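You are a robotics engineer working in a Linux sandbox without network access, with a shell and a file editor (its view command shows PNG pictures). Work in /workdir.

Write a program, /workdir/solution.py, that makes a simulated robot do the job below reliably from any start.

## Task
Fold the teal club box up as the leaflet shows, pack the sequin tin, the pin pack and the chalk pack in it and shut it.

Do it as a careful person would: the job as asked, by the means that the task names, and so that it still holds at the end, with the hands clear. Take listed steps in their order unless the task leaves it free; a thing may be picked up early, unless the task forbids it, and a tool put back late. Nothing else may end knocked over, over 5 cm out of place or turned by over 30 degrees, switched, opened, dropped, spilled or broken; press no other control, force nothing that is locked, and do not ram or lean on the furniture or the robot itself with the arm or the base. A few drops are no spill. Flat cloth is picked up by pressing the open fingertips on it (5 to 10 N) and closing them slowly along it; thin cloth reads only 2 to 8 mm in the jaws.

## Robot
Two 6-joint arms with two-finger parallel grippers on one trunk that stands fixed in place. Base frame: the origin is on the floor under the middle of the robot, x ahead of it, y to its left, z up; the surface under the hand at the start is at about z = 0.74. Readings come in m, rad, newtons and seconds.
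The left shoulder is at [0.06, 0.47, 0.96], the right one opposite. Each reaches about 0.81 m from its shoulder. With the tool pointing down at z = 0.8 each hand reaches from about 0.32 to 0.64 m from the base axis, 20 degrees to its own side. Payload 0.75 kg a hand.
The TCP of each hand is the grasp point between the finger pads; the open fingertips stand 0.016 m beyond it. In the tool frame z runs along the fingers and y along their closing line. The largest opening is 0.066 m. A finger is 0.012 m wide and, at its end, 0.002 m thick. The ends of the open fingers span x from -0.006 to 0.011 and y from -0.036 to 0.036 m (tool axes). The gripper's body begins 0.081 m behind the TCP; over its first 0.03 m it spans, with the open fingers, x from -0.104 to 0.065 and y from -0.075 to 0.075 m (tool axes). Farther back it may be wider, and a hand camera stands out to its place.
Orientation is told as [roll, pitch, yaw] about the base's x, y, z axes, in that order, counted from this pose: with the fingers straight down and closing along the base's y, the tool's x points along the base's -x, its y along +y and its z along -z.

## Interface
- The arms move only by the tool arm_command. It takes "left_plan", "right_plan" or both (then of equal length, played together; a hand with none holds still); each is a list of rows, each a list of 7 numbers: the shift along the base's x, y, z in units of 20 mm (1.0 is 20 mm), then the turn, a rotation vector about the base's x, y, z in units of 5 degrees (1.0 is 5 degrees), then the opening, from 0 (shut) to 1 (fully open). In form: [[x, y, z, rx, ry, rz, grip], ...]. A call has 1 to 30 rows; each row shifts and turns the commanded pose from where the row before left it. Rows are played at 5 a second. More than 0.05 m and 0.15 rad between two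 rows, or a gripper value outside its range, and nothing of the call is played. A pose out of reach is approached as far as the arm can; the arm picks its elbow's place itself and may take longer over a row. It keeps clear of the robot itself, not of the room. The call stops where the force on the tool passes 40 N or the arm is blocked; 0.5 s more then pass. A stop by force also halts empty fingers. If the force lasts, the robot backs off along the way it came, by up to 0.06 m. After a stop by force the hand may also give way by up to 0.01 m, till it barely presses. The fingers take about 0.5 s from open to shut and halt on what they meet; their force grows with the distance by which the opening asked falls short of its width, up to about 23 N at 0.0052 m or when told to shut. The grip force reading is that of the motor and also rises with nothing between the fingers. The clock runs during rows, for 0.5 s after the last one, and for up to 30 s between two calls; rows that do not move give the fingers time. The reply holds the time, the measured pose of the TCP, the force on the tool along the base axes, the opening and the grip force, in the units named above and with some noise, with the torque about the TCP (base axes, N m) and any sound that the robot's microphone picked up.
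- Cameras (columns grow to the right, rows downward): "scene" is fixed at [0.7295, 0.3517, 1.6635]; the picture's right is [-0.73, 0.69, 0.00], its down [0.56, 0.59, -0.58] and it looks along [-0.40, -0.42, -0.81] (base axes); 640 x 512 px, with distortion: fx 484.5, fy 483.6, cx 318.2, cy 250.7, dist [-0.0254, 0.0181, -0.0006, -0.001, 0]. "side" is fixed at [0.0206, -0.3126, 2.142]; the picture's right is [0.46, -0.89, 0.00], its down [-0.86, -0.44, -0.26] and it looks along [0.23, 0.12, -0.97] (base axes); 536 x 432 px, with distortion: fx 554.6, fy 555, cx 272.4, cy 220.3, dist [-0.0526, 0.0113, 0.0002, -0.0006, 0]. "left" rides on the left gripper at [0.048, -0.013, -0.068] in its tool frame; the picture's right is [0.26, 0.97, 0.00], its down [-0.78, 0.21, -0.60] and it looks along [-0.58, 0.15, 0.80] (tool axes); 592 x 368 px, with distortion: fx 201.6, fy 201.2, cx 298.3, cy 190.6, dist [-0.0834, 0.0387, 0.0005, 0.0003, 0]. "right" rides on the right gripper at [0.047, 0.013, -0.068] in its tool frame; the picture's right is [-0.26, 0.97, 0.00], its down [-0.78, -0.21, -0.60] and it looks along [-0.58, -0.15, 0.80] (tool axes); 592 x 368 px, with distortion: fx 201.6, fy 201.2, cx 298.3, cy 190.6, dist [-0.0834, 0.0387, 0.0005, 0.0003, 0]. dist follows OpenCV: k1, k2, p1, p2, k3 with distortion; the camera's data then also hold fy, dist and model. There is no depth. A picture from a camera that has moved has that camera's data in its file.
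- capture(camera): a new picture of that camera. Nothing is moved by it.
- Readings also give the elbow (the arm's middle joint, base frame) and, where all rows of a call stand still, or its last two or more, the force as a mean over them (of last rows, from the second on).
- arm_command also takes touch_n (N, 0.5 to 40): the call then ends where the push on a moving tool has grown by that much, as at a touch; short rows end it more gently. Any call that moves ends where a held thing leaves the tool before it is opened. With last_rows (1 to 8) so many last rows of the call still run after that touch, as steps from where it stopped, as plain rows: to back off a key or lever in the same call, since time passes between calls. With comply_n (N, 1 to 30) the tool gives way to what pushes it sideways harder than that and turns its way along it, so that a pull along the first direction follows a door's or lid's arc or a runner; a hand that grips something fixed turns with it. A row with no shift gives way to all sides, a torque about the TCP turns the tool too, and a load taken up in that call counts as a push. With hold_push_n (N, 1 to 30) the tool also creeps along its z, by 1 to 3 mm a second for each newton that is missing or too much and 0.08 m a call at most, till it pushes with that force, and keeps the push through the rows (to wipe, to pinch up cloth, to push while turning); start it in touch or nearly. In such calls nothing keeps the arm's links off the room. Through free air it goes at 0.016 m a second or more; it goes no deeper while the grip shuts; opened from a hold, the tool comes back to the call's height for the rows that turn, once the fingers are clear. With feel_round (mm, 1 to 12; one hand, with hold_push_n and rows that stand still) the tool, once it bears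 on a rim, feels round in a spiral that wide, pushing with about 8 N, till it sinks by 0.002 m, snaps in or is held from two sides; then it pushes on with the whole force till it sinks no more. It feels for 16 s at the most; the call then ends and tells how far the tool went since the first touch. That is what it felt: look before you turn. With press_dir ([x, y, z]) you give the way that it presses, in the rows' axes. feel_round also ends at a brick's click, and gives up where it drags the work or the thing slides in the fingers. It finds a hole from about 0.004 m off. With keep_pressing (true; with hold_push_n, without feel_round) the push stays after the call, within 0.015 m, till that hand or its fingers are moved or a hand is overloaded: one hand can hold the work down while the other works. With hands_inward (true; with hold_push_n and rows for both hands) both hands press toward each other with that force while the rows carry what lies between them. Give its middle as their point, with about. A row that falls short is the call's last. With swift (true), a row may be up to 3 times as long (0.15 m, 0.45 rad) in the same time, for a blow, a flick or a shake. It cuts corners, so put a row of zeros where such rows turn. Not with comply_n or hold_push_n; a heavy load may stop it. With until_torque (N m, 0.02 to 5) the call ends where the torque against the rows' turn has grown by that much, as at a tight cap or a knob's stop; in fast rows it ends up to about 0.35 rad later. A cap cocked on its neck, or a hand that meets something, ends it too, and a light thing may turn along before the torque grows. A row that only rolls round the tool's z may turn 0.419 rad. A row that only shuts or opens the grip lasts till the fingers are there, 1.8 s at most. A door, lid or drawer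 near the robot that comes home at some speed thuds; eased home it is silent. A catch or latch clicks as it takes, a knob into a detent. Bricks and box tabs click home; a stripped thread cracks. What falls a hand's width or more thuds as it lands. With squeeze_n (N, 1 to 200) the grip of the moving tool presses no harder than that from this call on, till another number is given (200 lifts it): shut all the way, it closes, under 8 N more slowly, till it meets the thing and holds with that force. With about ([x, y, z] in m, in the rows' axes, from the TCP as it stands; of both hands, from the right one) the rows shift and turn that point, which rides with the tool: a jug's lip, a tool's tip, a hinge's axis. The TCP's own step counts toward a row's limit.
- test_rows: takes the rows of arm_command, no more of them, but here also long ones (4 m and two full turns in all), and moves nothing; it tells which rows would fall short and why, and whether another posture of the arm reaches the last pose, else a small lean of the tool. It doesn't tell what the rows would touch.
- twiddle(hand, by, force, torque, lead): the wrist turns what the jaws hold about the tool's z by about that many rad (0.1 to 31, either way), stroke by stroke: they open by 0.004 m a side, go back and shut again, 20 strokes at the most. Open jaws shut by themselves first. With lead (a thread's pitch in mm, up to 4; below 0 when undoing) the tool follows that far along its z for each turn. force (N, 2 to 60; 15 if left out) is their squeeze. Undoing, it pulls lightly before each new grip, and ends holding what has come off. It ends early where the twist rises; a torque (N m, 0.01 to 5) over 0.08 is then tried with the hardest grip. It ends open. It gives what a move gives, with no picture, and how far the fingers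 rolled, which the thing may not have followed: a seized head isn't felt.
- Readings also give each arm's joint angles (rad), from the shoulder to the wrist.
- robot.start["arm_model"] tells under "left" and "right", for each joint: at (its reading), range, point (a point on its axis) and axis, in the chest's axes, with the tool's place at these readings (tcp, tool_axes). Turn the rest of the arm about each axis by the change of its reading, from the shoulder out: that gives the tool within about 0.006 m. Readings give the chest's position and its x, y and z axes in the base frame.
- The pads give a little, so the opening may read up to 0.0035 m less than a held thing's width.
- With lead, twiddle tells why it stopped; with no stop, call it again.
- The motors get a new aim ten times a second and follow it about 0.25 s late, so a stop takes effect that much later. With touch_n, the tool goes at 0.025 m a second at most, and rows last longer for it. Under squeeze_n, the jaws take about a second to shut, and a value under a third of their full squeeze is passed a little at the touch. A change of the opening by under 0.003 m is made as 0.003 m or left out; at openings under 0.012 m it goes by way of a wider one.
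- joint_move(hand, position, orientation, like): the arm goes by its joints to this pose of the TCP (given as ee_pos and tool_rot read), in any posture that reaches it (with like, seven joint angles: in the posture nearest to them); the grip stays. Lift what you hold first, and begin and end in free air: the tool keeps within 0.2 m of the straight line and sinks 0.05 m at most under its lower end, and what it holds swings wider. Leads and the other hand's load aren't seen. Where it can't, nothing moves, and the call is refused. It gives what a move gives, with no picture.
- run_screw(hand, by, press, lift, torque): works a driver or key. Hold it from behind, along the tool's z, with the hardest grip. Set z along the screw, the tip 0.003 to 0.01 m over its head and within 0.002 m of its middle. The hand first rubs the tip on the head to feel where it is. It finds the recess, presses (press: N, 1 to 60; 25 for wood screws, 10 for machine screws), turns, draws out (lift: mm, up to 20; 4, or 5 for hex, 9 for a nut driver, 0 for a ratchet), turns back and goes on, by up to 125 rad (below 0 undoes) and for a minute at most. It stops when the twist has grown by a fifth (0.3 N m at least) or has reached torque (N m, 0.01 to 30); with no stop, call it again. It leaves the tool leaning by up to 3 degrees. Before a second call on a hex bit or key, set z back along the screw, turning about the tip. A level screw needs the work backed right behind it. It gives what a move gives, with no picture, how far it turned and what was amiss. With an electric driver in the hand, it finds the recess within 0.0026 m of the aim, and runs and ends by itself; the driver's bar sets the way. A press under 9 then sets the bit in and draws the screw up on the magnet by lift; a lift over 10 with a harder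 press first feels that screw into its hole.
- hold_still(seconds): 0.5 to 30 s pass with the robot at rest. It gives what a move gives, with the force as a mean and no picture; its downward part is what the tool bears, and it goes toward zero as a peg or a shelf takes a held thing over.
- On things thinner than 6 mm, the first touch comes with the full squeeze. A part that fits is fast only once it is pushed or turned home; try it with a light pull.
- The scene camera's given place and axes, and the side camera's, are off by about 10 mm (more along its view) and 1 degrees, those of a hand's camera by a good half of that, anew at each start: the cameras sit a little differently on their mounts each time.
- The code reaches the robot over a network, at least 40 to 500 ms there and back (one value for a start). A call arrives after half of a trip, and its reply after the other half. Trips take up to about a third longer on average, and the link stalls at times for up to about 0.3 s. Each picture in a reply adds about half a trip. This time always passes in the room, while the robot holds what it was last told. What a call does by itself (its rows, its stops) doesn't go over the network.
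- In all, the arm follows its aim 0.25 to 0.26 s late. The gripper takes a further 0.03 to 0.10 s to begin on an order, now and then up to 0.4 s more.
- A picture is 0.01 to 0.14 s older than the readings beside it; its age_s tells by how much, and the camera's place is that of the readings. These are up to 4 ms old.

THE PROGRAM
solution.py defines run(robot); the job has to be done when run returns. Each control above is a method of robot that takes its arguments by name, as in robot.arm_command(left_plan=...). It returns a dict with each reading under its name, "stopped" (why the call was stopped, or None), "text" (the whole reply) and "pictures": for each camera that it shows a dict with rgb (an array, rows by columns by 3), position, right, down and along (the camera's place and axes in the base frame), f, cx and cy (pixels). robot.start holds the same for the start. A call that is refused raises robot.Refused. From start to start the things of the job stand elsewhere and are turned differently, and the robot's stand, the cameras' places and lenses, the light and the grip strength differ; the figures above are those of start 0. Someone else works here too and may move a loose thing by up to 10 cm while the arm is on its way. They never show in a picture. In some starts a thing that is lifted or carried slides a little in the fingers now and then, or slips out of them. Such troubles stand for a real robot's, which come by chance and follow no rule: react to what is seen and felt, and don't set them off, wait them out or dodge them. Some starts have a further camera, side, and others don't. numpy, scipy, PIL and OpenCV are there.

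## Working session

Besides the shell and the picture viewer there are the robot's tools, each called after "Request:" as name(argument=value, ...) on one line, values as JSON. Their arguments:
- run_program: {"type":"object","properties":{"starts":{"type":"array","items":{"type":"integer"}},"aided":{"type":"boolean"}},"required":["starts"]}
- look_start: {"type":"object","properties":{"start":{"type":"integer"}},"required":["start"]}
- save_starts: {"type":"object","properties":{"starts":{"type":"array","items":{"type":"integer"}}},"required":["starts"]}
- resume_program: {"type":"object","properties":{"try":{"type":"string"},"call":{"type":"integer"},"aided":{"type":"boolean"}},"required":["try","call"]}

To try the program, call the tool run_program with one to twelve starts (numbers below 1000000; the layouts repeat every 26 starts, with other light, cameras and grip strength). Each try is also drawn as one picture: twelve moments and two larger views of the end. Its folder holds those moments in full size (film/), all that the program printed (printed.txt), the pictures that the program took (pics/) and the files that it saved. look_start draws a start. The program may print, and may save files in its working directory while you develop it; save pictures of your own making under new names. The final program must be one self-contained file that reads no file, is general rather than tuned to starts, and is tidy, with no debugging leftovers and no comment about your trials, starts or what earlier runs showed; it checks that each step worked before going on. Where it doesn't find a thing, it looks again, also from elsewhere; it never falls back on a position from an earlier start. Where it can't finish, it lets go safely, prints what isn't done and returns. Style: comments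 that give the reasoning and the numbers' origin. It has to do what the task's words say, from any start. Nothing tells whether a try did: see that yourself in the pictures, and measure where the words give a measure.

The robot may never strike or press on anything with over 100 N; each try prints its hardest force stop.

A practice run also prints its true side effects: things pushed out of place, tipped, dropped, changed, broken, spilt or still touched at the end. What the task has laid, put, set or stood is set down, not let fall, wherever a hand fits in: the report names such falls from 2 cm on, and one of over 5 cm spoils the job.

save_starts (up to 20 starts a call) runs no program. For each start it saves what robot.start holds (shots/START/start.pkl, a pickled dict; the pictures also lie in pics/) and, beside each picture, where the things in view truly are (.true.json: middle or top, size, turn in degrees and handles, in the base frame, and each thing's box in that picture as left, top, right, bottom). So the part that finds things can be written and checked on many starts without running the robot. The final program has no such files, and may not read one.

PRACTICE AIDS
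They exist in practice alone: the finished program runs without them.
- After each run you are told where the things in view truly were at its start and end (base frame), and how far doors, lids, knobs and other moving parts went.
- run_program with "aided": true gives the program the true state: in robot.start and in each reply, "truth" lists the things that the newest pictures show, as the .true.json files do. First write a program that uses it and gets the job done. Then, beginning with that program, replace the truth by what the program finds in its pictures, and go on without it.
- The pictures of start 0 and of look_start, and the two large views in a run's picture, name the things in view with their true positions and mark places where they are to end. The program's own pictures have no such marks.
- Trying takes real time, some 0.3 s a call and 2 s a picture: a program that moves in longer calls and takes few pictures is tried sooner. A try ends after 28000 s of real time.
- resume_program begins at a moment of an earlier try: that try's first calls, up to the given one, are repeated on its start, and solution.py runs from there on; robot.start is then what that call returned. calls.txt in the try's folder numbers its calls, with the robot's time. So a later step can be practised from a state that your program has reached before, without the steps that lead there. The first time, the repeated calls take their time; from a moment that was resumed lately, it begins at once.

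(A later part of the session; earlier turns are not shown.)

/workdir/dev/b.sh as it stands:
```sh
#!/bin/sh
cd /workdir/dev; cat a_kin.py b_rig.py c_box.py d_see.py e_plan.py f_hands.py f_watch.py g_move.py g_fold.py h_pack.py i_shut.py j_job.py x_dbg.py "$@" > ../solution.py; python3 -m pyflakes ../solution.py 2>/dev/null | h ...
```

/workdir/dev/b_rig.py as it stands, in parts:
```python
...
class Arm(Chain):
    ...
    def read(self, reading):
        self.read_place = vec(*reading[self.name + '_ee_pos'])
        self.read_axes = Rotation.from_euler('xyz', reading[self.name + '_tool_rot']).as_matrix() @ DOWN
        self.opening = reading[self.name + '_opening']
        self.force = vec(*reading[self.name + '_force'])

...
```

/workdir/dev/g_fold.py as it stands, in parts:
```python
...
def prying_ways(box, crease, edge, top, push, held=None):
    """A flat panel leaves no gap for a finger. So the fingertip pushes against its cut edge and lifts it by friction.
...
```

```bash
cd /workdir; cat runs/073_start123/out.txt | cut -c1-260; cat dev/g_fold.py
```

```text
pair 4 1005 0.57 right 0.75 0.8 29.28
tight route left 22.5 25.0
confirm 0 68
hold 1035s l tip 50.1 206.4 -1.0 | miss 0.7 -2.9 -4.0 | F -1 0 19 |  | box 426.1 127.0 173.4 0.0
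Q [{},{},dict(piece=1),dict(ramp=6),dict(ramp=6),dict(ramp=6,piece=2),dict(push=8),dict(push=8),dict(push=16),dict(push=16),dict(aside_on=0),dict(aside_on=0),dict(tilt=16),dict(tilt=16),dict(tilt=2),dict(tilt=2),dict(shift=0),dict(shift=0),{},{}]
{} | z 1.0 y 3.3 w 0.0 F [-13.   4.  -0.] | 0.1 z14.1 SLIP
{} | z 1.0 y 2.5 w 0.1 F [-13.   3.  -0.] | 0.0 z14.0 SLIP
{'piece': 1} | z 1.4 y 3.3 w 0.7 F [-11.   3.  -1.] | 11.0 z8.6 y3.3 F [-13.   1.  -4.] | 13.3 z10.3 y3.0 F [-12.   2.  -4.] | 0.1 z13.7 y-35.1 F [-2. -4. -1.] SLIP
{'ramp': 6} | z 0.8 y 1.8 w 0.0 F [-11.   2.  -2.] | 0.0 z14.1 SLIP
{'ramp': 6} | z 1.5 y 2.2 w 0.6 F [-14.   1.  -1.] | 0.1 z14.2 SLIP
{'ramp': 6, 'piece': 2} | z 1.0 y 1.8 w 0.1 F [-13.   4.  -1.] | 2.7 z2.8 y2.2 F [-17.  -1.  -1.] | 2.9 z2.9 y2.2 F [-14.   2.  -2.] | 5.1 z4.4 y2.1 F [-11.   4.  -2.] | 0.0 z11.7 y-20.2 F [-2. -2. -2.] SLIP
{'push': 8} | z 0.9 y 1.2 w 0.0 F [-11.  -2.  -0.] | 0.0 z18.0 SLIP
{'push': 8} | z 0.7 y 2.5 w 0.1 F [-8.  2. -1.] | 0.0 z16.8 SLIP
{'push': 16} | z 1.1 y 2.4 w 0.0 F [-18.   2.   1.] | 21.8 z15.9
{'push': 16} | z 1.2 y 1.4 w 4.7 F [-16.   5.   1.] | 27.3 z16.0
{'aside_on': 0} | z 0.9 y 1.0 w 9.0 F [-15.  -3.   1.] | 32.4 z16.0
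{'aside_on': 0} | z 0.8 y 2.0 w 12.4 F [-10.  -0.   2.] | 31.3 z12.9
{'tilt': 16} | z 1.5 y 0.6 w 13.7 F [-8.  5.  1.] | 50.6 z16.2 SLIP
{'tilt': 16} | z 1.1 y -12.2 w 41.0 F [-4.  2.  1.] | 71.4 z10.5 SLIP
{'tilt': 2} | z 0.5 y -7.2 w 43.9 F [-5.  5.  7.] | 82.7 z8.5 SLIP
{'tilt': 2} | z 0.7 y -10.5 w 49.9 F [-6.  3.  7.] | 81.2 z8.6 SLIP
{'shift': 0} | z 0.8 y -6.3 w 42.6 F [-6.  4.  8.] | 77.0 z8.1 SLIP
{'shift': 0} | z 0.9 y -6.6 w 42.6 F [-6.  3.  8.] | 78.1 z8.2 SLIP
{} | z 0.9 y -15.5 w 52.4 F [-2.  1.  1.] | 79.0 z9.0 SLIP
{} | z 0.8 y -10.7 w 43.2 F [-4.  3.  6.] | 79.9 z8.5 SLIP


# ---------------------------------------------------------------- folding

CREASE_TORQUE = 1.3     # N m that it takes to turn a crease, for each metre of its length
BEHIND_FRONT = [('base', x, y) for x in (-25, 0, 25) for y in (30, 55)]     # where a hand holds the box for work on that wall
LOCKED = {'front': 90, 'top': 82, 'inner': 98, 'right side': 89, 'left side': 89, 'right front ear': 90, 'left front ear': 90}


def crease_force(box, crease, point):
    """The push square to the card with which a fingertip at that point keeps a crease turning."""
    parent, spot, away, _ = PANELS[crease]
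    length = np.ptp(OUTLINES[crease] @ away[::-1])
    lever = np.cross(np.cross(box.away(crease), box.inward(crease)), point - box.at(parent, *spot))
    return lever * CREASE_TORQUE * length / (lever @ lever)


def prying_ways(box, crease, edge, top, push, held=None):
    """A flat panel leaves no gap for a finger. So the fingertip pushes against its cut edge and lifts it by friction.
    The push goes toward the place where the blank is held, or the blank would turn about that."""
    foot, out = box.at(*edge, -1.5), box.away(crease)
    aside = ZERO if held is None else ((held - foot) / ((foot - held) @ out) + out) * vec(1, 1, 0)
    down = Way(box, foot + out * .008 + UP * .06, FULL_OPENING).by(-UP * .055)
    touch = down.onward().by(-UP * .005, force=-UP * 4, rows=2).to(foot, -out * 4 - UP * 4, step=.003)
    for forward, downward, rows in (7, 4, 2), (7, 11, 3), (push, 11, 2), (push, 4, 3):
        touch.to(force=(aside - out) * forward - UP * downward, rows=rows)
    lift = touch.onward()
    for angle in steps(0, top, top / 14):
        bent = box.changed({crease: angle})
        point = bent.at(*edge, -1.5)
        lift.to(point, crease_force(bent, crease, point) * min(1, .6 + angle / 10) + (aside - bent.away(crease)) * push, box=bent)
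    lift.to(rows=3)
    off = lift.onward().by(bent.away(crease) * .008, force=ZERO, rows=3)
    return [down, touch, lift, off.to(foot + out * .008 + UP * (point - foot)[2])]


def sweeping_way(box, crease, edge, top, tilt):
    """The pad goes under a raised edge and carries it round; past upright the fingertip presses on the card's face."""
    rest, out = box.state[crease], box.changed({crease: 0}).away(crease)
    rim, down = box.at(*edge, -1.5), leaning(-out, tilt)
    under = min(rim[2] - TABLE - MM, .014)
    way = Way(box, rim + out * .01 + UP * .015, FULL_OPENING).to(rim + out * .008 + down * under, step=.008)
    way.to(rim + down * under, step=.003)
    for angle in steps(rest, top, 4.5):
        bent = box.changed({crease: angle})
        rim = bent.at(*edge, -1.5)
        point = rim + (down if angle < 90 - tilt else -bent.away(crease)) * np.interp(angle, [50, 80], [under, .014])
        turning = crease_force(bent, crease, rim if angle < 90 - tilt else point)
        way.to(point, turning - bent.away(crease) * norm(turning) * np.interp(angle, [20, 60], [1.5, 0]), box=bent)
    return way


def easing_way(way, rest, crease, away=UP * .04):
    """Back along a sweep till the crease is at rest, so that the panel doesn't snap back, and then up."""
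    back = way.onward()
    for box, point in list(zip(way.boxes, way.points))[::-3]:
        if box.state[crease] > rest - 25:
            back.to(point, ZERO, box=box, step=.02)
    return back.by(away, step=.02)


def ear_ways(box, ear, top, grip=None):
    """A fingertip goes round an ear's upright crease and back. It pushes low down and far out, and sinks all the while:
    higher up, or rising, it would turn the side wall instead. The way stands back by as much as the grip's finger
    sticks out toward the ear."""
    _, (x, y), _, _ = PANELS[ear]
    rest = box.state[ear]

    def tip(angle, height):
        bent = box.changed({ear: angle})
        point = bent.at(ear, np.sign(x) * 95, y + np.sign(y) * np.interp(angle, [30, 90], [42, 37]), -1.5)
        if grip:
            point = point - bent.inward(ear) * (FINGER_CORNERS * vec(1, grip.finger, 1) @ grip.axes.T @ bent.inward(ear)).max()
        return vec(*point[:2], TABLE + height)

    def opening(angle):
        # The other finger has to come down inside the ear, however far out that stands.
        return np.interp(angle, [-20, 30], [FULL_OPENING, .04])

    way = Way(box, tip(rest - 30, .09), opening(rest - 15)).by(-UP * .04, step=.015).to(tip(rest - 15, .016))
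    for angle in steps(rest - 8, top, 8):
        point, bent = tip(angle, np.interp(angle, [70, top], [.016, .012])), box.changed({ear: angle})
        way.to(point, crease_force(bent, ear, point) * (angle > rest), opening(angle), box.changed({ear: max(angle, rest)}))
    back = way.onward()
    for angle in steps(top, 50, 20)[1:]:
        back.to(tip(angle, np.interp(angle, [80, top], [.007, .012])), ZERO, box=box.changed({ear: max(angle, 80)}), step=.02)
    return [way, back.by(UP * .08, step=.02)]


def rolled(box, angle):
    """The box with its front wall upright and the inner wall turned over it by that angle, on its two creases."""
    top = min(angle * .6, 90)
    return box.changed({'front': 89, 'top': top, 'inner': angle - top})


def rolling_way(box):
    """The leading fingertip pushes the front wall upright and turns the inner wall over and down, while the other one
    comes down outside the front wall."""
    def tip(bent):
        return bent.at('inner', 0, -165, -1.5)

    along, forward, _ = box.axes.T
    rest, uprights = box.state['top'] + box.state['inner'], [box.changed({'front': a}) for a in steps(box.state['front'] - 8, 88, 5)]
    if rest < 45:
        way = Way(box, tip(box) - forward * .035 + UP * .05, .05).by(-UP * .05)
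        for bent in uprights:
            way.to(tip(bent), crease_force(bent, 'front', tip(bent)) * (bent.state['front'] > box.state['front']), box=bent)
    else:
        # An inner wall that has been rolled before would curl up under that push. So the hand tilts, and the outer
        # fingertip pushes on the front wall itself.
        def leading(bent, tilt):
            return bent.at('front', 0, -119, -1.5) + spin(along * rad(tilt)) @ forward * np.interp(tilt, [0, 42], [.036, .064])

        way, rest = Way(box, leading(box, 42) - forward * .022 + UP * .06, .064, turn=along * rad(42)).by(-UP * .06), 125
        for bent in uprights:
            way.to(leading(bent, 42), forward * 5 * (bent.state['front'] > box.state['front']), box=bent)
        for tilt in steps(42, 0, 6):
            way.to(leading(bent, tilt), forward * 3, np.interp(tilt, [0, 42], [.036, .064]), turn=along * rad(tilt))
    outside = rolled(box, 0).at('front', 0, -110, -1.5)
    for angle in steps(rest, 148, 7):
        bent = rolled(box, angle)
        force = crease_force(bent, 'inner', tip(bent)) * (UP if angle > 90 else .85)
        way.to(tip(bent), force - bent.away('inner') * np.interp(angle, [30, 60, 100], [0, 2.5, 0]),
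               np.interp(angle, [105, 125], [.05, (tip(bent) - outside) @ forward + .004]), bent)
    return way.to(vec(*way.points[-1][:2], TABLE + .012), ZERO, step=.004)


def straddling_way(box):
    """The open jaws come down round the double wall where that already stands."""
    return Way(box, box.at('base', 0, -51, 80), .044).by(-UP * .0695)


def raising_way(box, x):
    """The pad wedges under the lid's far end, where the flap leans out, and carries it up; the hand tilts over with it.
    The two creases share the turn, but the back wall's has the longer lever and takes most of it."""
    out, way = box.axes[:, 1], None
    for angle in steps(box.state['back'], 92, 3):
        bent = box.changed({'back': angle, 'lid': max(box.state['lid'], min(angle * .6, 8 + angle * .1))})
        tilt, rim = np.interp(angle, [10, 80], [35, 50]), bent.at('lid', x, 284, -1.5)
        steep = angle + bent.state['lid'] > 90 - tilt
        point = rim + (-bent.away('lid') if steep else leaning(-out, tilt)) * np.clip((rim[2] - TABLE - .01) * .6, 0, .026)
        force = crease_force(bent, 'back', point if steep else rim) - bent.away('lid') * np.interp(angle, [8, 24], [6, 0])
        if not way:
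            way = Way(box, point + out * .05 + UP * .05, FULL_OPENING).to(point + out * (.012 + .5 * (rim - point)[2]) + UP * .003)
            way.to(point, -out * 6 * (angle < 8), step=.004).to(rows=3)
        way.to(point, force, box=bent, turn=-box.axes[:, 0] * rad(tilt - 35))
    return way


class Folder(Mover):

    def fold(self, stage, least, step, expected, failure, also=lambda: True):
        """Repeats a step, with the box at that stage's pose, till the creases stay at their least angles."""
        def brought_step():
            self.bring(self.stage_pose(stage) + self.nudge, 1 if self.setbacks or stage != self.stage else 2.5)
            self.stage = stage
            step()
        self.nudge = vec(0, 0, 0)
        self.until(lambda: also() and all(self.box.state[crease] >= angle for crease, angle in least.items()),
                   brought_step, expected, failure, 5)

    def stroke(self, crease, edges, spots, top, pried=None, press=0):
        """Strokes a panel up to the top angle by one of the edges, with the other hand on one of the spots."""
        box, tilt, pried = self.box, 8, pried or crease
        out, workers, edge_of = box.changed({crease: 0}).away(crease), [], {}
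        flat = box.at(*edges[0], -1.5)[2] < box.changed({pried: 0, crease: 0}).at(*edges[0], -1.5)[2] + .005
        for edge in edges:
            sweep = sweeping_way(box.changed({pried: 14}) if flat else box, crease, edge, top, tilt)
            ways = prying_ways(box, pried, edge, 40, 12) * int(flat) + [sweep, easing_way(sweep, top * .6, crease)]
            for arm in self.arms.values():
                workers += rated(pad_grips(arm, out, tilt), ways, self.obstacles())
            edge_of |= {grip: edge for grip in workers if grip.ways is ways}

        def fit(worker, holder):
            # A push that is out of line with the hold needs friction that is then missing for the lift.
            line = worker.ways[0].points[0] - holder.ways[0].points[-1]
            return -(np.cross(line, out)[2] / (line @ out) / .3) ** 2
        worker, holder = self.pair_up(workers, spots, fit)
        sweep, ease = worker.ways[-2:]
        self.approach(worker)
        shift = self.pry(worker, prying_ways(box, pried, edge_of[worker], 40, 12, holder.ways[0].points[-1]), out) if flat else ZERO
        self.follow(worker, sweep.to(force=sweep.forces[-1] + unit(sweep.forces[-1]) * press, rows=3), shift)
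        # A crease sets better for being held.
        self.take(self.robot.hold_still(seconds=4))
        say(self, 'dwell', worker, [crease])
        self.follow(worker, ease, shift)
        self.box = box.changed({crease: .62 * (top - 10)})

    def pry(self, grip, ways, out):
        """Pries an edge up and returns how far from its expected place the fingertip found it."""
        down, touch, lift, off = ways
        self.follow(grip, down)
        miss = self.follow(grip, touch)
        say(self, 'touch', grip)
        if miss[2] < -.003:
            # No table here, so its edge may be what the fingertip met. For another try the card shall stick out over it.
            miss[2], self.nudge, self.stage = 0, self.nudge * .5 - vec(.016, 0, 0), None
        shift = out * (miss @ out) + UP * miss[2]
        if norm(shift) > .015 or self.follow(grip, lift, shift) @ out < -.012:
            raise Trouble('the fingertip slipped over the edge')
        say(self, 'lift', grip)
        self.follow(grip, off, shift)
        return shift

    def fold_side(self, side):
        wall, sign = side + ' side', 1 if side == 'right' else -1
        edges = [(wall, 134.5 * sign, y) for y in (-55, -28, 0, 28, 55)]
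        spots = [('base', x * sign, y) for x in (-45, -10) for y in (-50, -25, 0, 25, 50)]
        self.fold('sides', {wall: 81}, lambda: self.stroke(wall, edges, spots, 154, press=8),
                  {wall: 86, side + ' front ear': -15, side + ' back ear': -15}, f'the {wall} does not stay up')

    def square_side(self, side):
        """Pushes a side wall in till its ears stop it. Friction in the crease leaves it wherever other work has pushed
        it out to, up to some 15 degrees."""
        wall, sign, workers = side + ' side', 1 if side == 'right' else -1, []
        out = self.box.axes[:, 0] * sign
        for y in (-45, 0, 45):
            first, last = (self.box.changed({wall: angle}).at(wall, sign * 124, y, -1.5) for angle in (self.box.state[wall] - 15, 93))
            push = Way(self.box, first + UP * .05, .03).by(-UP * .05).to(last, -out * 4, step=.004).to(rows=2)
            back = push.onward().to(first, ZERO, step=.004).by(UP * .05, step=.02)
            for arm in self.arms.values():
                workers += rated(pad_grips(arm, out, 8, range(-40, 41, 10)), [push, back], self.obstacles())
        worker, _ = self.pair_up(workers, [('base', x, y) for x in (-35, 0, 35) for y in (-30, 10, 50)])
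        self.approach(worker)
        for way in worker.ways:
            self.follow(worker, way)
            say(self, 'square', worker, [wall])

    def push_ear(self, ear, top):
        box, workers = self.box, []
        ways = ear_ways(box, ear, top)
        across, along = (unit(box.changed({ear: angle}).inward(ear) * vec(1, 1, 0)) for angle in (0, 90))
        for arm in self.arms.values():
            grips = [Grip(arm, tool_axes(leaning(across, 13) + along * np.tan(rad(lean)), -(across + along * .4) * finger),
                          finger, -abs(lean - 32) * .012) for lean in (0, 10, 20, 32, 40, 46) for finger in (1, -1)]
            workers += rated(grips, ways, self.obstacles())
        spots = [('base', x, y) for x in (-35, 0, 35) for y in (-45, 0, 45)] + [('back', 0, 105), ('front', 0, -105)]
        worker, _ = self.pair_up(workers, spots, lambda _, grip: -(norm(grip.ways[0].points[-1] - ways[0].points[-1]) / .25) ** 2)
        worker.ways = ear_ways(box, ear, top, worker)
        self.approach(worker)
        self.follow(worker, worker.ways[0])
        self.take(self.robot.hold_still(seconds=2))
        say(self, 'ear', worker, [ear, PANELS[ear][0]])
        self.follow(worker, worker.ways[1])
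        self.box = box.changed({ear: .62 * (top - 10)})

    def fold_ear(self, ear):
        """A back ear that sprang outward would push the back wall open. A front ear is better left a little outward: the
        front wall will carry it in, and the inner wall has to come down inside it."""
        top, rest, least = (160, 93, 86) if 'back' in ear else (144, 80, 68)
        self.fold('front', {ear: least}, lambda: self.push_ear(ear, top), {ear: rest, PANELS[ear][0]: 75}, f'the {ear} does not stay in')

    def pinch_front(self, ways):
        """Gets the jaws round the front wall and the inner wall, shuts them, and returns where it felt the two to be."""
        box, forward = self.box, self.box.axes[:, 1]
        worker, _ = self.pair_up(rated(pad_grips(self.front_hand, forward, 0), ways, self.obstacles()), BEHIND_FRONT)
        arm, middle = worker.arm, Grip(worker.arm, worker.axes)
        self.approach(worker)
        for way in ways:
            self.follow(worker, way)
            say(self, 'roll', worker, ['front', 'top', 'inner'])
        self.jaws(arm, 0)
        # The tabs meet the floor 20 degrees short of their slots, and wedge there unless the hand lifts a little.
        for lift, pull in (3, 0), (6, 0), (8, 10), (8, 20):
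            self.follow(middle, Way(box, middle.tip()).to(force=UP * lift - forward * pull, rows=3).to(rows=4))
            say(self, 'pinched %.1f' % (arm.opening * 1e3), middle, ['front', 'top', 'inner'])
            if arm.opening < 3 * CARD + .002:
                break
        if abs(arm.opening - 3 * CARD) > .003:
            raise Trouble('the inner wall does not close on the front wall')
        # Let go now, the inner wall would spring off the slots. So the inner finger alone holds it to the ears and drags
        # it down, till the tabs are in the slots or at least caught in their mouths.
        drag = Way(box, worker.tip()).to(force=-forward * 17, rows=3).to(opening=.02, rows=3)
        self.follow(worker, drag.to(force=-forward * 17 - UP * 20, rows=6).to(rows=3))
        say(self, 'dragged', worker, ['front', 'top', 'inner'])
        wall = worker.tip() - forward * 1.5 * CARD
        off = Way(box, middle.tip(), .02, drag.forces[-1]).to(force=ZERO, rows=3)
        self.follow(middle, off.to(wall + UP * .003, opening=.024, rows=2).by(UP * .07, step=.02))
        say(self, 'left', middle, ['front', 'top', 'inner'])
        self.box = rolled(box, 180)
        return vec(*wall[:2], TABLE + .052)

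    def press_front(self, top, clicks):
        """Presses on the double wall's top till the microphone has heard that many clicks. The fingertips lie across it if
        they can, so as to bear on its highest part, over the inner wall. The other hand stays where it is: till the tabs
        are in their slots, a jolt would make the wall spring open."""
        (along, forward, _), arm, holder = self.box.axes.T, self.front_hand, self.lid_hand
        spot = top + forward * .0025
        down = Way(self.box, spot + UP * .04).to(spot + UP * .006).to(spot, rows=2)
        grips = [Grip(arm, tool_axes(leaning(along, lean), along * way), 0, -abs(lean) * .02)
                 for lean in (-20, -10, 0, 10, 20) for way in (1, -1)] + [Grip(arm, arm.pose(arm.q)[1], 0, -2)]
        grips = rated(grips, [down, down.onward().to(force=-UP * 27)], self.obstacles())
        for grip in grips:
            grip.merit += crowding(arm_gap(holder.balls(holder.q, 0), grip.swept)) - .2 * norm(grip.path(down).q[0] - arm.q)
        presser = best(grips, 'the top of the front wall')
        log('presser', len(grips), presser.merit, presser.bias)
        self.approach(presser)
        self.settle(arm, 1.5 * MM)
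        self.follow(presser, down)
        for force in 16, 22, 27:
            if self.clicks < clicks:
                down = down.onward().to(force=-UP * force, rows=3).to(rows=3)
                self.follow(presser, down)
                say(self, 'pressed %d' % force, presser, ['front', 'top', 'inner'])
        self.follow(presser, down.onward().by(UP * .002, force=ZERO, rows=2).by(UP * .04))

    def fold_front(self):
        def stands():
            return self.box.state['front'] > 83 and self.box.state['top'] + self.box.state['inner'] > 160

        def lock():
            if stands():
                top = self.pinch_front([straddling_way(self.box)])
            else:
                # With the sides leaning out, the ears slip inside the inner wall and jam it.
                low = [side for side in ('right', 'left') if self.box.state[side + ' side'] < 87]
                for side in low:
                    self.square_side(side)
                if low:
                    self.look({side + ' side': 87 for side in low})
                top = self.pinch_front([rolling_way(self.box)])
            if self.clicks < both_tabs:
                self.press_front(top, both_tabs)
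        both_tabs = self.clicks + 2
        self.fold('front', {'front': 30}, lambda: self.stroke('front', [('inner', 0, -182.5)], BEHIND_FRONT, 100, 'top'),
                  {'front': 51, 'top': 9, 'inner': 0}, 'the front wall does not stay up')
        self.fold('front', {}, lock, LOCKED, 'the front wall is not locked', lambda: stands() and self.clicks >= both_tabs)
        self.box = self.box.changed(LOCKED)

    def fold_wing(self, side):
        wing, sign = side + ' wing', 1 if side == 'right' else -1
        edges = [(wing, 121 * sign, y) for y in (190, 210, 230, 250)]
        spots = [('lid', x * sign, y) for x in (-45, -10, 15) for y in (165, 190, 215, 240)]
        self.fold('lid', {wing: 80}, lambda: self.stroke(wing, edges, spots, 146), {wing: 87}, f'the {wing} does not stay up')

    def fold_flap(self):
        """The lid has no catch. The flap is creased only so far that it will press on the front wall from inside and
        hold the lid shut by friction."""
        edges = [('flap', x, 322) for x in (-40, -20, 0, 20, 40)]
        spots = [('lid', x, y) for x in (-60, -40, -20, 0, 20, 40, 60) for y in (165, 185)]
        self.fold('lid', {'flap': 48}, lambda: self.stroke('flap', edges, spots, 112), {'flap': 64}, 'the flap does not stay up')

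    def lift_lid(self):
        out, workers = self.box.axes[:, 1], []
        for x in (-12, 0, 12):
            sweep = raising_way(self.box, x)
            workers += rated(pad_grips(self.lid_hand, out, 35), [sweep, easing_way(sweep, 50, 'back', out * .06)], self.obstacles())
        worker, _ = self.pair_up(workers, [('base', x, y) for x in (-45, -25, 0, 25, 45) for y in (-40, -20, 0)])
        sweep, ease = worker.ways
        self.approach(worker)
        self.follow(worker, sweep)
        self.take(self.robot.hold_still(seconds=4))
        say(self, 'back', worker, ['back', 'lid'])
        self.follow(worker, ease)
        self.box = self.box.changed({'back': 34, 'lid': 5, 'flap': 56})

    def fold_back(self):
        self.fold('lid', {'back': 24}, self.lift_lid, {'back': 34, 'lid': 5, 'flap': 56}, 'the back wall does not stay up')
```

```bash
cd /workdir/dev; cat g_move.py f_hands.py
```

```text
# ---------------------------------------------------------------- moving the box

# Both hands reach well only into a small patch between them, so the box is moved for each stage of the work. These are
# its poses (x, y, yaw) with the lid to the robot's left; with the lid to its right they are mirrored.
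STAGES = {'sides': (.408, -.06, -12), 'front': (.40, -.065, 1), 'lid': (.418, -.135, 6), 'shut': (.40, -.005, 3)}


class Mover(Watcher):
    stage, setbacks = None, 0

    @property
    def lid_left(self):
        return self.box.axes[1, 1] > 0

    @property
    def lid_hand(self):
        return self.arms['left' if self.lid_left else 'right']

    @property
    def front_hand(self):
        return self.other(self.lid_hand)

    def stage_pose(self, stage):
        x, y, yaw = STAGES[stage]
        return vec(x, y, yaw) if self.lid_left else vec(x, -y, 180 - yaw)

    def until(self, done, step, expected, failure, tries=4):
        """Does a step and looks, again if need be, till it is done. The step should leave the expected crease angles."""
        self.setbacks = 0
        for _ in range(tries):
            if done():
                return
            try:
                step()
            except Trouble as trouble:
                log('SETBACK', trouble)
                self.setbacks += 1
                self.withdraw()
            self.look(expected)
        if not done():
            raise Trouble(failure)

    def bring(self, pose, slack=1):
        """Moves the box to within 10 mm and 3.5 degrees of a pose, or so many times that."""
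        for _ in range(7):
            change = self.box.change_to(pose)
            if norm(change[:2]) < .01 * slack and abs(change[2]) < 3.5 * slack:
                return
            walls = [wall for wall in ('right side', 'left side') if self.box.state[wall] > 60]
            for share in 1, .5, .25:
                boxes = self.underway(self.box.pose + change * share)
                grips = self.wall_pinch(boxes, walls) if walls else self.pressing_pair(boxes)
                if grips:
                    break
            else:
                raise Trouble('the hands cannot reach the box to move it')
            self.move_box(grips)
            self.box, slack = boxes[-1], slack * 1.15
            self.look()

    def underway(self, pose):
        """The box at every 8 mm or 2.5 degrees of its way to a pose."""
        change = self.box.change_to(pose)
        return [self.box.changed(dict(zip(POSE, self.box.pose + change * share)))
                for share in steps(0, 1, 1 / max(norm(change[:2]) / .008, abs(change[2]) / 2.5, 4))]

    def wall_pinch(self, boxes, walls):
        """The best grip with which one hand takes a side wall between its jaws and moves the box by it."""
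        grips = []
        for wall, y in product(walls, (-35, 0, 35)):
            points = [box.at(wall, PANELS[wall][2][0] * 110, y) for box in boxes]
            down = Way(self.box, points[0] + UP * .07, .03).to(points[0])
            along = down.onward().to(opening=0., rows=4)
            for box, point in zip(boxes[1:], points[1:]):
                along.to(point, box=box, turn=turn_between(self.box.axes, box.axes))
            up = along.onward().to(rows=2).to(opening=.03, rows=3).by(UP * .07, step=.02)
            for arm in self.arms.values():
                grips += rated(wall_grips(arm, self.box.axes[:, 0], range(-40, 41, 10)), [down, along, up], self.obstacles())
        return sorted(grips, key=lambda grip: grip.merit)[-1:]

    def pressing_pair(self, boxes):
        """The best grips with which both hands press on the flat blank and slide it: a fingertip grips the card better
        than the table does. Spots nearer than 0.34 m are shunned, where the blank may stick out over the table's edge."""
        choices = []
        for arm, rows in (self.front_hand, (-110, -50, 10)), (self.lid_hand, (160, 210, 260)):
            choices.append([])
            for x, y in product((-55, 0, 55), rows):
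                points = [box.at('base', x, y, 1.5) for box in boxes]
                down = Way(self.box, points[0] + UP * .07).to(points[0] + UP * .004, step=.015)
                along = down.onward().by(-UP * .004).to(force=-UP * SLIDE, rows=3)
                for box, point, last in zip(boxes[1:], points[1:], points):
                    along.to(point, (unit(point - last) * TABLE_FRICTION - UP) * SLIDE, box=box)
                up = along.to(rows=2).onward().by(UP * .002, force=ZERO).by(UP * .06, step=.02)
                grips = tip_grips(arm, points[len(points) // 2], TILTS)
                grips = rated(grips, [down, along, up], self.obstacles(), TIPS)
                for grip in sorted(grips, key=lambda grip: grip.merit)[-3:]:
                    grip.merit -= 20 * max(.34 - np.min(points, 0)[0], 0) + abs(x) * .002
                    choices[-1].append(grip)
        most, found = -np.inf, None
        for pair in sorted(product(*choices), key=lambda pair: -pair[0].merit - pair[1].merit):
            merit = pair[0].merit + pair[1].merit
            if merit > most and (merit := merit + crowding(arm_gap(pair[0].swept, pair[1].swept).min())) > most:
                most, found = merit, pair
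        log('slide', *map(len, choices), most)
        return found

    def move_box(self, grips):
        self.let_go()
        if len(grips) == 1:
            self.park(self.other(grips[0].arm))
        for grip in grips:
            self.approach(grip)
        self.confirm(grips[-1].arm)
        for part in range(3):
            if not self.play({grip.arm: grip.path(grip.ways[part])[1:] for grip in grips}):
                raise Trouble('a hand was stopped while it moved the box')
            [say(self, 'move', grip) for grip in grips if part == 1]

    def hold(self, grip):
        if self.holds.get(grip.arm) is not grip:
            self.let_go(grip.arm)
            self.approach(grip)
            self.confirm(grip.arm)
            self.follow(grip, grip.ways[0])
            self.holds[grip.arm] = grip
            say(self, 'hold', grip.arm)

    def pair_up(self, workers, spots, fit=lambda worker, holder: 0):
        """Picks one of the working grips, sets the other hand on one of the spots to hold the box, brings the working
        hand to its start, and returns the two grips."""
        meanwhile = workers and [box for way in workers[0].ways for box, *_ in way.samples()]
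        worker, holder = best_pair(workers, self.holding_grips(spots, {self.other(grip.arm) for grip in workers}, meanwhile[::2]), fit)
        self.let_go(worker.arm)
        self.hold(holder)
        return worker, holder


# ---------------------------------------------------------------- the hands at work

HOLD = 22           # N on the card: the table's friction then takes most of the other hand's push
SLIDE = 14          # N on the card for sliding it
ANY_SQUEEZE = 200   # lifts the limit on the grip
TABLE_FRICTION = .44
TILTS = 15, 28, 40  # degrees; a fingertip that leans further skids when it presses


class Hands(Rig):
    """Both arms with what is known of the things on the table."""

    def __init__(self, robot):
        super().__init__(robot)
        self.box = None
        self.room, self.items = Room(), {}
        self.holds = {}     # for a hand that presses on the box: its grip

    def obstacles(self, but=None):
        return [self.room] + [item for name, item in self.items.items() if name != but and item.floor == TABLE]

    def clearance(self, arm, path):
        """Row by row, how far a path keeps from everything else."""
        balls, other = arm.balls(path.q, path.opening), self.other(arm)
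        gaps = [bench_gap(balls), thing_gap(balls, self.obstacles()), balls[..., 2] - TABLE - BALL_RADII]
        if self.box:
            gaps.append(box_gap(balls, self.box))
        gap = np.minimum(np.min(gaps, axis=(0, 2)), arm_gap(balls, other.balls(other.q, other.opening)) - .01)
        if arm.load is not None:
            points = arm.point(path.q[:, None], arm.load)
            for distance in [thing.distance(points) for thing in [self.box, *self.obstacles()]] + [points[..., 2] - TABLE]:
                gap = np.minimum(gap, distance.min(1))
        return gap

    def home(self, arm):
        """High and to the hand's own side, out of the other hand's and the cameras' way."""
        return arm.postures(vec(.33, -.40, .93) * arm.mirror, DOWN, 0)

    def route(self, arm, goal, opening):
        """The shortest of some ways round that keeps 25 mm from everything, or else as far as its two ends do."""
        def raised(q, rise, back):
            place, axes = arm.pose(q)
            return arm.solve(place + UP * rise + unit((arm.shoulder - place) * vec(1, 1, 0)) * back, axes)

        start, home = arm.goal.q[-1], self.home(arm)
        detours = [[[]] + [[via] for via in (raised(q, rise, back) for rise in (.04, .09, .15, .21) for back in (0, .06))
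                           if joint_room(via) > -.1] for q in (start, goal)]
        routes = [[start, *out, *middle, *back, goal] for out in detours[0] for back in detours[1] for middle in ([], [home])]
        paths = sorted((sum((swing(a, b, opening) for a, b in zip(r[1:], r[2:])), swing(r[0], r[1], opening))
                        for r in routes), key=len)
        wanted = min(.025, self.clearance(arm, Path([start, goal], opening)).min() - .002)
        gaps = []
        for path in paths:
            gaps.append(self.clearance(arm, path).min())
            if gaps[-1] >= wanted:
                return path
        log('tight route', arm.name, max(gaps) * 1e3, wanted * 1e3)
        if max(gaps) < min(.004, wanted - .01):
            raise Trouble(f'the {arm.name} arm has no free way')
        return paths[np.argmax(gaps)]

    def go(self, arm, goal, opening):
        """Takes an arm through free air to a posture."""
        arm.trim = np.zeros(6)
        for _ in range(3):
            if self.play({arm: self.route(arm, goal, opening)}):
                return arm.learn_aim()
        raise Trouble(f'the {arm.name} arm was stopped on its way')

    def park(self, *arms):
        for arm in arms or self.arms.values():
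            self.let_go(arm)
            if np.abs(arm.goal.q[-1] - self.home(arm)).max() > .01:
                self.go(arm, self.home(arm), arm.goal.opening[-1])

    def approach(self, grip):
        """Brings the hand to the start of its first way; the other hand makes room if it has to."""
        first, other = grip.path(grip.ways[0])[:1], self.other(grip.arm)
        if other not in self.holds and arm_gap(other.balls(other.q, other.opening), grip.swept) < .05:
            self.park(other)
        self.go(grip.arm, first.q[0], first.opening[0])

    def follow(self, grip, way, shift=ZERO):
        """Follows a way and returns how far from its end the fingertip is left. A hand that presses down pushes back."""
        paths = {grip.arm: grip.path(way, shift)[1:]}
        for arm, hold in self.holds.items():
            if hold and arm is not grip.arm:
                forces = -UP * HOLD - np.array(way.forces[1:]) * vec(.5, .5, 0)
                paths[arm] = Path(np.repeat(arm.goal.q, len(forces), 0), 0., arm.torques(arm.goal.q, forces))
        if not self.play(paths):
            raise Trouble(f'the {grip.arm.name} hand was stopped')
        return grip.tip() - way.points[-1] - shift

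    def holding_grips(self, spots, arms, meanwhile):
        """All grips with which a hand can press on one of the spots (panel, x, y) of the box that lie flat."""
        found = []
        for arm, spot in product(arms, spots):
            point = self.box.at(*spot) + UP * CARD / 2
            if point[2] < TABLE + .008:
                point[2] = TABLE + CARD
                way = Way(self.box, point + UP * .07).to(point + UP * .004, step=.015).to(point).to(force=-UP * HOLD, rows=3)
                found += rated(tip_grips(arm, point, TILTS), [way], self.obstacles(), TIPS, meanwhile)
        return found

    def let_go(self, *arms):
        for arm in arms or self.arms.values():
            grip = self.holds.pop(arm, None)
            if grip:
                self.play({arm: grip.path(Way(self.box, arm.tip()).by(UP * .002).by(UP * .066, step=.02))})

    def withdraw(self):
        """After a step has broken off, each hand that is near something opens a little and backs out along its fingers."""
        self.holds.clear()
        for arm in self.arms.values():
            arm.load, opening = None, min(arm.opening + .012 * (arm.opening > .002), FULL_OPENING)
            self.jaws(arm, opening, squeeze_n=ANY_SQUEEZE)
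            if self.clearance(arm, Path(arm.q, opening))[0] < .02:
                place, axes = arm.pose(arm.q)
                out = place + steps(0, .07, .01)[:, None] * unit(UP * .5 - axes[:, 2])
                self.play({arm: Path(arm.solve(out, np.broadcast_to(axes, (len(out), 3, 3))), opening)})
```

```bash
cd /workdir/dev; cat f_watch.py j_job.py t_job.py t_all.py dry.py dg.sh
```

```text
# ---------------------------------------------------------------- looking

SIGHT = unit(vec(-.22, 0, 1))       # in tool axes, the middle of what a hand's camera sees beyond the fingertips


class Watcher(Hands):

    def __init__(self, robot):
        super().__init__(robot)
        self.wood, self.sought_from = np.zeros(MAP_SHAPE, bool), []

    def view(self, camera):
        reply = self.robot.capture(camera=camera)
        keep(self, reply, camera)
        return View(reply['pictures'][camera], self.arms.values(), self.arms.get(camera))

    def fixed_views(self):
        return [self.view(camera) for camera in ('scene', 'side') if camera in self.robot.start['pictures']]

    def view_from(self, arm, posture):
        self.go(arm, posture, FULL_OPENING)
        return self.view(arm.name)

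    def outlooks(self, arm, targets, distances, tilts):
        """Easy postures in free air from which the hand's camera looks at one of the targets."""
        lines = [-UP] + [leaning(level(heading), tilt) for tilt in tilts for heading in range(0, 360, 30)]
        turns = np.array([tool_axes(line, level(roll)) for line in lines for roll in range(0, 360, 30)])
        axes = turns @ tool_axes(SIGHT, vec(0, 1, 0)).T
        q = np.concatenate([arm.solve(target - turns[..., 2] * distance - axes @ arm.camera[0], axes)
                            for target in targets for distance in distances])
        q = q[(joint_room(q) > .25) & (np.abs(q[:, 3]) < 1.2) & (np.abs(q[:, 5]) < 2.2)]
        return q[self.clearance(arm, Path(q, FULL_OPENING)) > .05]

    def varied_views(self, arm, targets, count):
        """Pictures of the targets from postures that are as unlike each other as can be."""
        q, chosen, weights = self.outlooks(arm, targets, [.29], [28]), [self.home(arm)], vec(2, 2, 2, 1, 1.5, .6)
        for _ in range(min(count, len(q))):
            chosen.append(q[cdist(q * weights, chosen * weights).min(1).argmax()])
        return [self.view_from(arm, posture) for posture in sorted(chosen[1:], key=lambda posture: posture[5])]

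    def face(self, arm, points, unlike=(), distances=(.24, .30, .36)):
        """Takes a hand to where its camera shows the most of the points, and large, and returns the camera's place.
        It keeps to its own side, and away from the places in unlike."""
        middle = (points.min(0) + points.max(0)) / 2
        q = np.r_[self.outlooks(arm, [middle], distances, (20, 35, 50)), [self.home(arm)]]
        place, axes = arm.pose(q)
        place = place + axes @ arm.camera[0]
        rays = unit(points - place[:, None]) @ axes
        x, y, z = np.moveaxis(rays @ arm.camera[1], -1, 0)
        fingers = (arm.balls(q[0], FULL_OPENING)[FINGERS] - place[0]) @ axes[0]
        hidden = (rays @ fingers.T > np.sqrt(np.sum(fingers ** 2, 1) - (BALL_RADII[FINGERS] + .004) ** 2)).any(-1)
        # The picture reaches 1.45 to the sides and 0.9 up and down (tangents).
        shown = (np.abs(x) < 1.35 * z) & (np.abs(y) < .83 * z) & ~hidden
        merit = shown.mean(1) ** 2 * np.sqrt(np.abs(place - middle)[:, 2]) / norm(place - middle, axis=1)
        merit -= .03 * norm(q - arm.q, axis=1) + 8 * np.maximum(.09 - place[:, 1] * -arm.mirror[1] - middle[1] * arm.mirror[1], 0)
        for other in unlike:
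            merit -= 8 * np.maximum(.16 - norm(place - other, axis=1), 0)
        self.go(arm, q[merit.argmax()], FULL_OPENING)
        return place[merit.argmax()]

    def look(self, expected={}, arms=None):
        """Finds the box and its creases anew from two pictures, or from more if they don't agree with one another."""
        arms = arms or sorted(self.arms.values(), key=lambda arm: norm(arm.tip() - self.box.middle))
        self.let_go(*arms)
        places, box = [], self.box
        for turn in 12, 45, 180:
            # The base and the panels that were worked on count most.
            points, views = np.concatenate([box.changed(expected).corners(name) for name in [*PANELS, *['base', *expected] * 3]]), []
            for arm in arms:
                places.append(self.face(arm, points, places[-2:]))
                views += [self.view(arm.name)] * (arms[0] is arms[1])
            views = views or [self.view(arm.name) for arm in arms]
            box, share = recognise(self.past_items(views), box, expected, turn)
            looked(self, box, share, expected)
            if share > .62:
                self.box = box
                return self.notice(views)
        raise Trouble('the box is not to be recognised')

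    def past_items(self, views):
        for view, item in product(views, self.items.values()):
            view.ignore(item.corners())
        return views

    def confirm(self, arm):
        """Makes sure, just before a hand touches the box, that it is still where it was seen."""
        view = self.view(arm.name)
        if arm.load is not None:
            view.ignore(arm.point(arm.q, arm.load))
        wrong = Edges(*self.past_items([view]), self.box).contradicted()
        log('confirm', wrong.sum(), len(wrong))
        if wrong.sum() > len(wrong) * .3 + 4:
            raise Trouble('the box has been moved')

    def notice(self, views):
        """Takes note of the items and the bare wood in the pictures. An item that is missing at its place is forgotten."""
        for name in SIZES:
            fit, item = max((spot(view, name, self.box) for view in views), key=lambda match: match[0])
            known = self.items.get(name)
            if fit > (.3 if known and item and known.offset(item) < .015 else .38):
                self.items[name] = item
                noticed(self, item, fit)
            elif known and any(view.shows(known.middle + UP * .01 + (known.corners() - known.middle) * vec(1, 1, 0), self.box) for view in views):
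                log('lost', name, fit)
                del self.items[name]
        self.note_wood(views)

    def note_wood(self, views):
        for view in views:
            self.wood |= (view.laid_flat(view.wooden) > .5) & view.resolves(MAP_POINTS)

    def search(self, name):
        """The item as last seen; if it isn't known, the hands look for it over their halves of the table, from ever new
        places, and at whatever looks like it to the fixed cameras."""
        for attempt, arm in product(range(3), self.arms.values()):
            if name in self.items:
                break
            self.let_go()
            area = np.array(list(product((.25, .42, .58), (-.6, -.45, -.3, -.15, 0), [TABLE]))) * arm.mirror
            if attempt:
                self.park()
                fit, guess = max((spot(view, name, self.box) for view in self.fixed_views()), key=lambda match: match[0])
                if fit > .15 and guess.pose[1] * arm.mirror[1] < .05:
                    area = guess.corners()
            self.sought_from.append(self.face(arm, area, self.sought_from[-2 * attempt:][:2 * attempt], (.30, .36, .42)))
            self.notice([self.view(arm.name)])
            self.park(arm)
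        if name not in self.items:
            raise Trouble(f'the {name} was not found')
        return self.items[name]

    def bare(self, spots, item):
        """Which spots have nothing but wood, or this item, within 45 mm. Specks of up to 6 mm are the pictures' grain."""
        wood = cv2.medianBlur(np.uint8(self.wood | (item.distance(MAP_POINTS) < .015)), 3)
        room = cv2.distanceTransform(wood, cv2.DIST_L2, 5) * CELL
        return map_coordinates(room, ((spots[:, :2] - MAP_CORNER) / CELL).T, order=0) > .045

    def survey(self):
        """Finds the flat blank, roughly with the fixed cameras, and then calibrates both arms on it. If it has been moved
        meanwhile, the pictures don't belong together."""
        def roughly():
            self.park()
            return locate(self.fixed_views(), Box({'x': .42, 'y': -.05, 'yaw': 0}), range(-180, 180, 5))

        for _ in range(3):
            blank, views = roughly(), []
            log('rough', blank.pose * [1e3, 1e3, 1])
            for arm in self.arms.values():
                views += self.varied_views(arm, [blank.at('base', 0, y) for y in (-70, 60, 190)], 8)
                self.park(arm)
            if norm(roughly().at('lid', 0, 130) - blank.at('lid', 0, 130)) < .018:
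                self.box = calibrate(views, blank)
            if self.box:
                self.note_wood(views)
                return self.look()
        raise Trouble('the flat box was not found')


# ---------------------------------------------------------------- the job

class Job(Shutter):

    def fold_box(self):
        """The leaflet's steps. The wings and the flap are creased before the back wall is raised, since only a lid that
        lies on the table can be held while they are."""
        sides = ('right', 'left') if self.lid_left else ('left', 'right')
        for side in sides:
            self.fold_side(side)
        mark(self, 'sides')
        for end, side in product(('back', 'front'), sides):
            self.fold_ear(f'{side} {end} ear')
        mark(self, 'ears')
        self.fold_front()
        mark(self, 'front')
        for side in sides:
            self.fold_ear(f'{side} back ear')
        self.fold_flap()
        for side in sides:
            self.fold_wing(side)
        mark(self, 'wings')
        self.fold_back()
        mark(self, 'back')

    def pack_all(self):
        """Packs the items in the task's order; a second round takes up any that a later one has pushed astray."""
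        for name in [*SIZES] * 2:
            self.pack(name)

    def finish(self):
        """Takes the hands away, and makes sure that the lid stays shut by itself."""
        self.park()
        self.take(self.robot.hold_still(seconds=8))
        self.look(SHUT)
        self.shut()
        self.park()


def run(robot):
    job = Job(robot)
    work = [('finding the box', job.survey), ('making room for the box', job.clear_table), ('folding the box', job.fold_box),
            ('packing it', job.pack_all), ('shutting it', job.shut), ('checking that it stays shut', job.finish)]
    for number, (_, step) in enumerate(work):
        try:
            step()
        except Trouble as trouble:
            print(f'Gave up: {trouble}. Not done: {", ".join(name for name, _ in work[number:])}.')
            job.withdraw()
            with suppress(Trouble):
                job.park()
            return
    print('The box is folded, packed and shut.')
def whole(job, first=0, last=9):
    parts=[lambda:(job.survey(),[log(a.name,deg(a.zero),a.mount[:3]*1e3,deg(a.mount[3:])) for a in job.arms.values()],mark(job,'surveyed')),
           lambda:(job.clear_table(),mark(job,'cleared')),job.fold_box,lambda:(job.pack_all(),mark(job,'packed')),job.shut,job.finish]
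    for part in parts[first:last]: part()
    log('DONE cpu',time.process_time(),'wall',time.time()-T0)
T0=time.time()
def run(robot):
    try: main(robot)
    except Trouble as e: log('TROUBLE', e)
    except Exception:
        import traceback; log(traceback.format_exc())
def main(robot): truth(robot.start); whole(Job(Counted(robot)))
exec(open('/workdir/dev/off.py').read())
import json,glob
def say(*a,**k): pass
def mark(job,name): log('===',name,'cpu',time.process_time(),'rows',job.nrows)
class Dry(Job):
    nrows=0
    def put(self,arm,q,o): arm.read_place,arm.read_axes=arm.pose(q); arm.opening=o; arm.force=ZERO
    def play(self,paths,**o):
        for a,p in paths.items(): a.rows(p); self.put(a,p.q[-1],p.opening[-1])
        self.nrows+=max(map(len,paths.values()))+4; return True
    def jaws(self,arm,opening,**o):
        if 'squeeze_n' in o and not opening: self.w=min(self.items.values(),key=lambda i:norm(i.middle-arm.tip())).size[1]
        arm.opening=opening or getattr(self,'w',0); arm.goal=Path(arm.goal.q,opening); self.nrows+=6
    def take(self,r): pass
    def view(self,c): self.nrows+=5
    def face(self,arm,points,*a):
        p=Job.face(self,arm,points,*a)
        if os.environ.get('V'): log('view',arm.name,(p-self.box.middle)*1e3,arm.read_axes[:,2]*10,arm.read_axes[:,0]*10)
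        return p
    def look(self,expected={},arms=None):
        arms = arms or sorted(self.arms.values(), key=lambda arm: norm(arm.tip() - self.box.middle)); self.let_go(*arms); P=[]
        self.box=self.box.changed(expected)
        for a in arms: P.append(self.face(a,np.concatenate([self.box.corners(n) for n in PANELS]),P))
        log('box',self.box.pose*[1e3,1e3,1],expected)
    def confirm(self,arm): pass
    def notice(self,views): self.items.update(self.true)
    def set_down(self,grip,goal,anyhow=False): self.true[goal.name]=goal; log('place',grip.arm.name,goal.name,goal.pose*[1e3,1e3,1]); Job.set_down(self,grip,goal,anyhow)
    def search(self,name): self.items[name]=self.true[name]; return self.items[name]
    def bare(self,spots,item): return spots[:,1]<.365
def dry(n):
    f=Fake(n); f.hold_still=lambda **k:None; job=Dry(f); job.reply=dict(f.start)
    T={t['name']:t for g in glob.glob('/workdir/shots/%d/pics/*.true.json'%n) for t in json.load(open(g))['things']}
    b=T['teal club box']; job.box=Box(dict(x=b['centre'][0],y=b['centre'][1],yaw=b['yaw'])); job.items={k:Item(k,(*T[k]['centre'][:2],T[k]['yaw'])) for k in SIZES if k in T}
    job.true=dict(job.items)
    if len(job.items)<3: log('missing',n,set(SIZES)-set(job.items))
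    job.park(); return job
if __name__=='__main__':
    for n in map(int,sys.argv[1:]):
        log('START',n); job=dry(n)
        try: job.clear_table(); mark(job,'cleared'); job.fold_box(); job.pack_all(); mark(job,'packed'); job.shut(); mark(job,'shut')
        except (Trouble,KeyError) as e: log('TROUBLE',repr(e))
#!/bin/sh
# digest: dg.sh RUN
for d in /workdir/runs/$1_start*; do echo "## ${d##*_}: $(grep -c '^box' $d/out.txt) looks, $(grep '^===' $d/out.txt | tail -1)"; grep -h "^STOP\|^SETBACK\|^TROUBLE\|^DONE\|Error\|^REFUSED\|^lost\|^pinched\|^grip" $d/out.txt | cut -c1-${2:-100} | sed 's/ tip .*//; s/The call was stopped//' | uniq -c | awk '{$1=($1>1?$1"x":""); printf "%s;", $0} END{print ""}'; done
```

```bash
cd /workdir/dev; python3 - <<'E'
s=open('g_fold.py').read()
s=s.replace("""        box, tilt, pried = self.box, 8, pried or crease
""","""        box, tilt, pried, push = self.box, 8, pried or crease, min(PRY + 2 * self.setbacks, PRY + 4)
""")
s=s.replace("prying_ways(box, pried, edge, 40, 12)","prying_ways(box, pried, edge, 40, push)").replace("edge_of[worker], 40, 12, holder","edge_of[worker], 40, push, holder")
s=s.replace("""BEHIND_FRONT = [""","""PRY = 16                # N against a cut edge: a lift by friction needs thrice the crease's 4 N, and the joints take up some
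BEHIND_FRONT = [""",1)
s=s.replace("brought_step, expected, failure, 5)","brought_step, expected, failure, 7)")
s=s.replace("return -(np.cross(line, out)[2] / (line @ out) / .3) ** 2","return -(np.cross(line, out)[2] / (line @ out) / .22) ** 2")
open('g_fold.py','w').write(s)
E
./b.sh t_job.py t_all.py; cat off.py | head -20; nproc; (time (seq 0 25 | xargs -P 6 -I{} sh -c 'python3 dry.py {} > /tmp/dry_{}.txt 2>&1')) 2>&1 | grep real; for i in $(seq 0 25); do echo "$i: $(grep -c . /tmp/dry_$i.txt) $(grep 'TROUBLE\|Error\|missing' /tmp/dry_$i.txt) $(grep '===' /tmp/dry_$i.txt | tail -1)"; done
```

```text
import os,sys,pickle
os.chdir('/workdir/dev')
src=''.join(open(f).read() for f in os.environ.get('PARTS','a_kin.py b_rig.py c_box.py d_see.py e_plan.py f_hands.py f_watch.py g_move.py g_fold.py h_pack.py i_shut.py j_job.py x_dbg.py t_job.py').split())
exec(src.replace("_f = open('out.txt', 'w')","_f = sys.stdout"))
class Fake:
    Refused=Exception
    def __init__(s,n=23): s.start=pickle.load(open('/workdir/shots/%d/start.pkl'%n,'rb'))
def load(run,name):
    u = _U(open('/workdir/runs/%s/%s.ckpt' % (run, name), 'rb')); u.robot = Counted(Fake()); u.robot.n, T, job = u.load(); TRUTH.update(T); return job
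def desc(g):
    z=g.axes[:,2]; p=g.ways[0].points[-1]; q=g.path(g.ways[0]).q[-1]; away=deg(np.arctan2(*(p-g.arm.shoulder)[1::-1]))
    return '%s tilt %.0f head %.0f up_tool %s merit %.2f q %s'%(g.arm.name,deg(np.arccos(-z[2])),deg(np.arctan2(z[1],z[0]))-away,np.round(g.axes[2],2).tolist(),g.merit,deg(q))
def why(g,ways,bare=FINGERS):
    arm=g.arm
    for i,way in enumerate(ways):
        for box,point,opening,force,turn in way.samples():
            q=arm.postures(point,spin(turn)@g.axes,opening,g.finger); b=arm.balls(q,opening); d=np.where(bare,1,box.distance(b)-BALL_RADII); r=bench_gap(b)
            print(i,(point-box.middle)@box.axes*1000,'q',deg(q),'room %.2f'%joint_room(q),'box %.0f@%d'%(d.min()*1e3,d.argmin()),'room %.0f@%d'%(r.min()*1e3,r.argmin()))
2
real	3m16.347s
0: 48 TROUBLE Trouble('the front wall is not locked') === ears cpu 10.62 rows 1638
1: 48 TROUBLE Trouble('the front wall is not locked') === ears cpu 10.58 rows 1611
2: 48 TROUBLE Trouble('the front wall is not locked') === ears cpu 10.69 rows 1607
3: 48 TROUBLE Trouble('the front wall is not locked') === ears cpu 10.65 rows 1578
4: 48 TROUBLE Trouble('the front wall is not locked') === ears cpu 10.36 rows 1628
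5: 48 TROUBLE Trouble('the front wall is not locked') === ears cpu 10.6 rows 1591
6: 48 TROUBLE Trouble('the front wall is not locked') === ears cpu 9.59 rows 1540
7: 48 TROUBLE Trouble('the front wall is not locked') === ears cpu 9.26 rows 1570
8: 48 TROUBLE Trouble('the front wall is not locked') === ears cpu 9.23 rows 1555
9: 46 TROUBLE Trouble('the front wall is not locked') === ears cpu 8.89 rows 1405
10: 48 TROUBLE Trouble('the front wall is not locked') === ears cpu 9.23 rows 1545
11: 48 TROUBLE Trouble('the front wall is not locked') === ears cpu 9.27 rows 1524
12: 48 TROUBLE Trouble('the front wall is not locked') === ears cpu 9.7 rows 1566
13: 48 TROUBLE Trouble('the front wall is not locked') === ears cpu 9.69 rows 1524
14: 48 TROUBLE Trouble('the front wall is not locked') === ears cpu 9.68 rows 1533
15: 48 TROUBLE Trouble('the front wall is not locked') === ears cpu 10.17 rows 1596
16: 48 TROUBLE Trouble('the front wall is not locked') === ears cpu 9.53 rows 1541
17: 48 TROUBLE Trouble('the front wall is not locked') === ears cpu 9.65 rows 1578
18: 48 TROUBLE Trouble('the front wall is not locked') === ears cpu 10.09 rows 1579
19: 48 TROUBLE Trouble('the front wall is not locked') === ears cpu 10.24 rows 1618
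20: 48 TROUBLE Trouble('the front wall is not locked') === ears cpu 10.11 rows 1544
21: 48 TROUBLE Trouble('the front wall is not locked') === ears cpu 10.26 rows 1556
22: 48 TROUBLE Trouble('the front wall is not locked') === ears cpu 10.33 rows 1527
23: 48 TROUBLE Trouble('the front wall is not locked') === ears cpu 10.07 rows 1509
24: 48 TROUBLE Trouble('the front wall is not locked') === ears cpu 9.67 rows 1642
25: 48 TROUBLE Trouble('the front wall is not locked') === ears cpu 9.7 rows 1538
```

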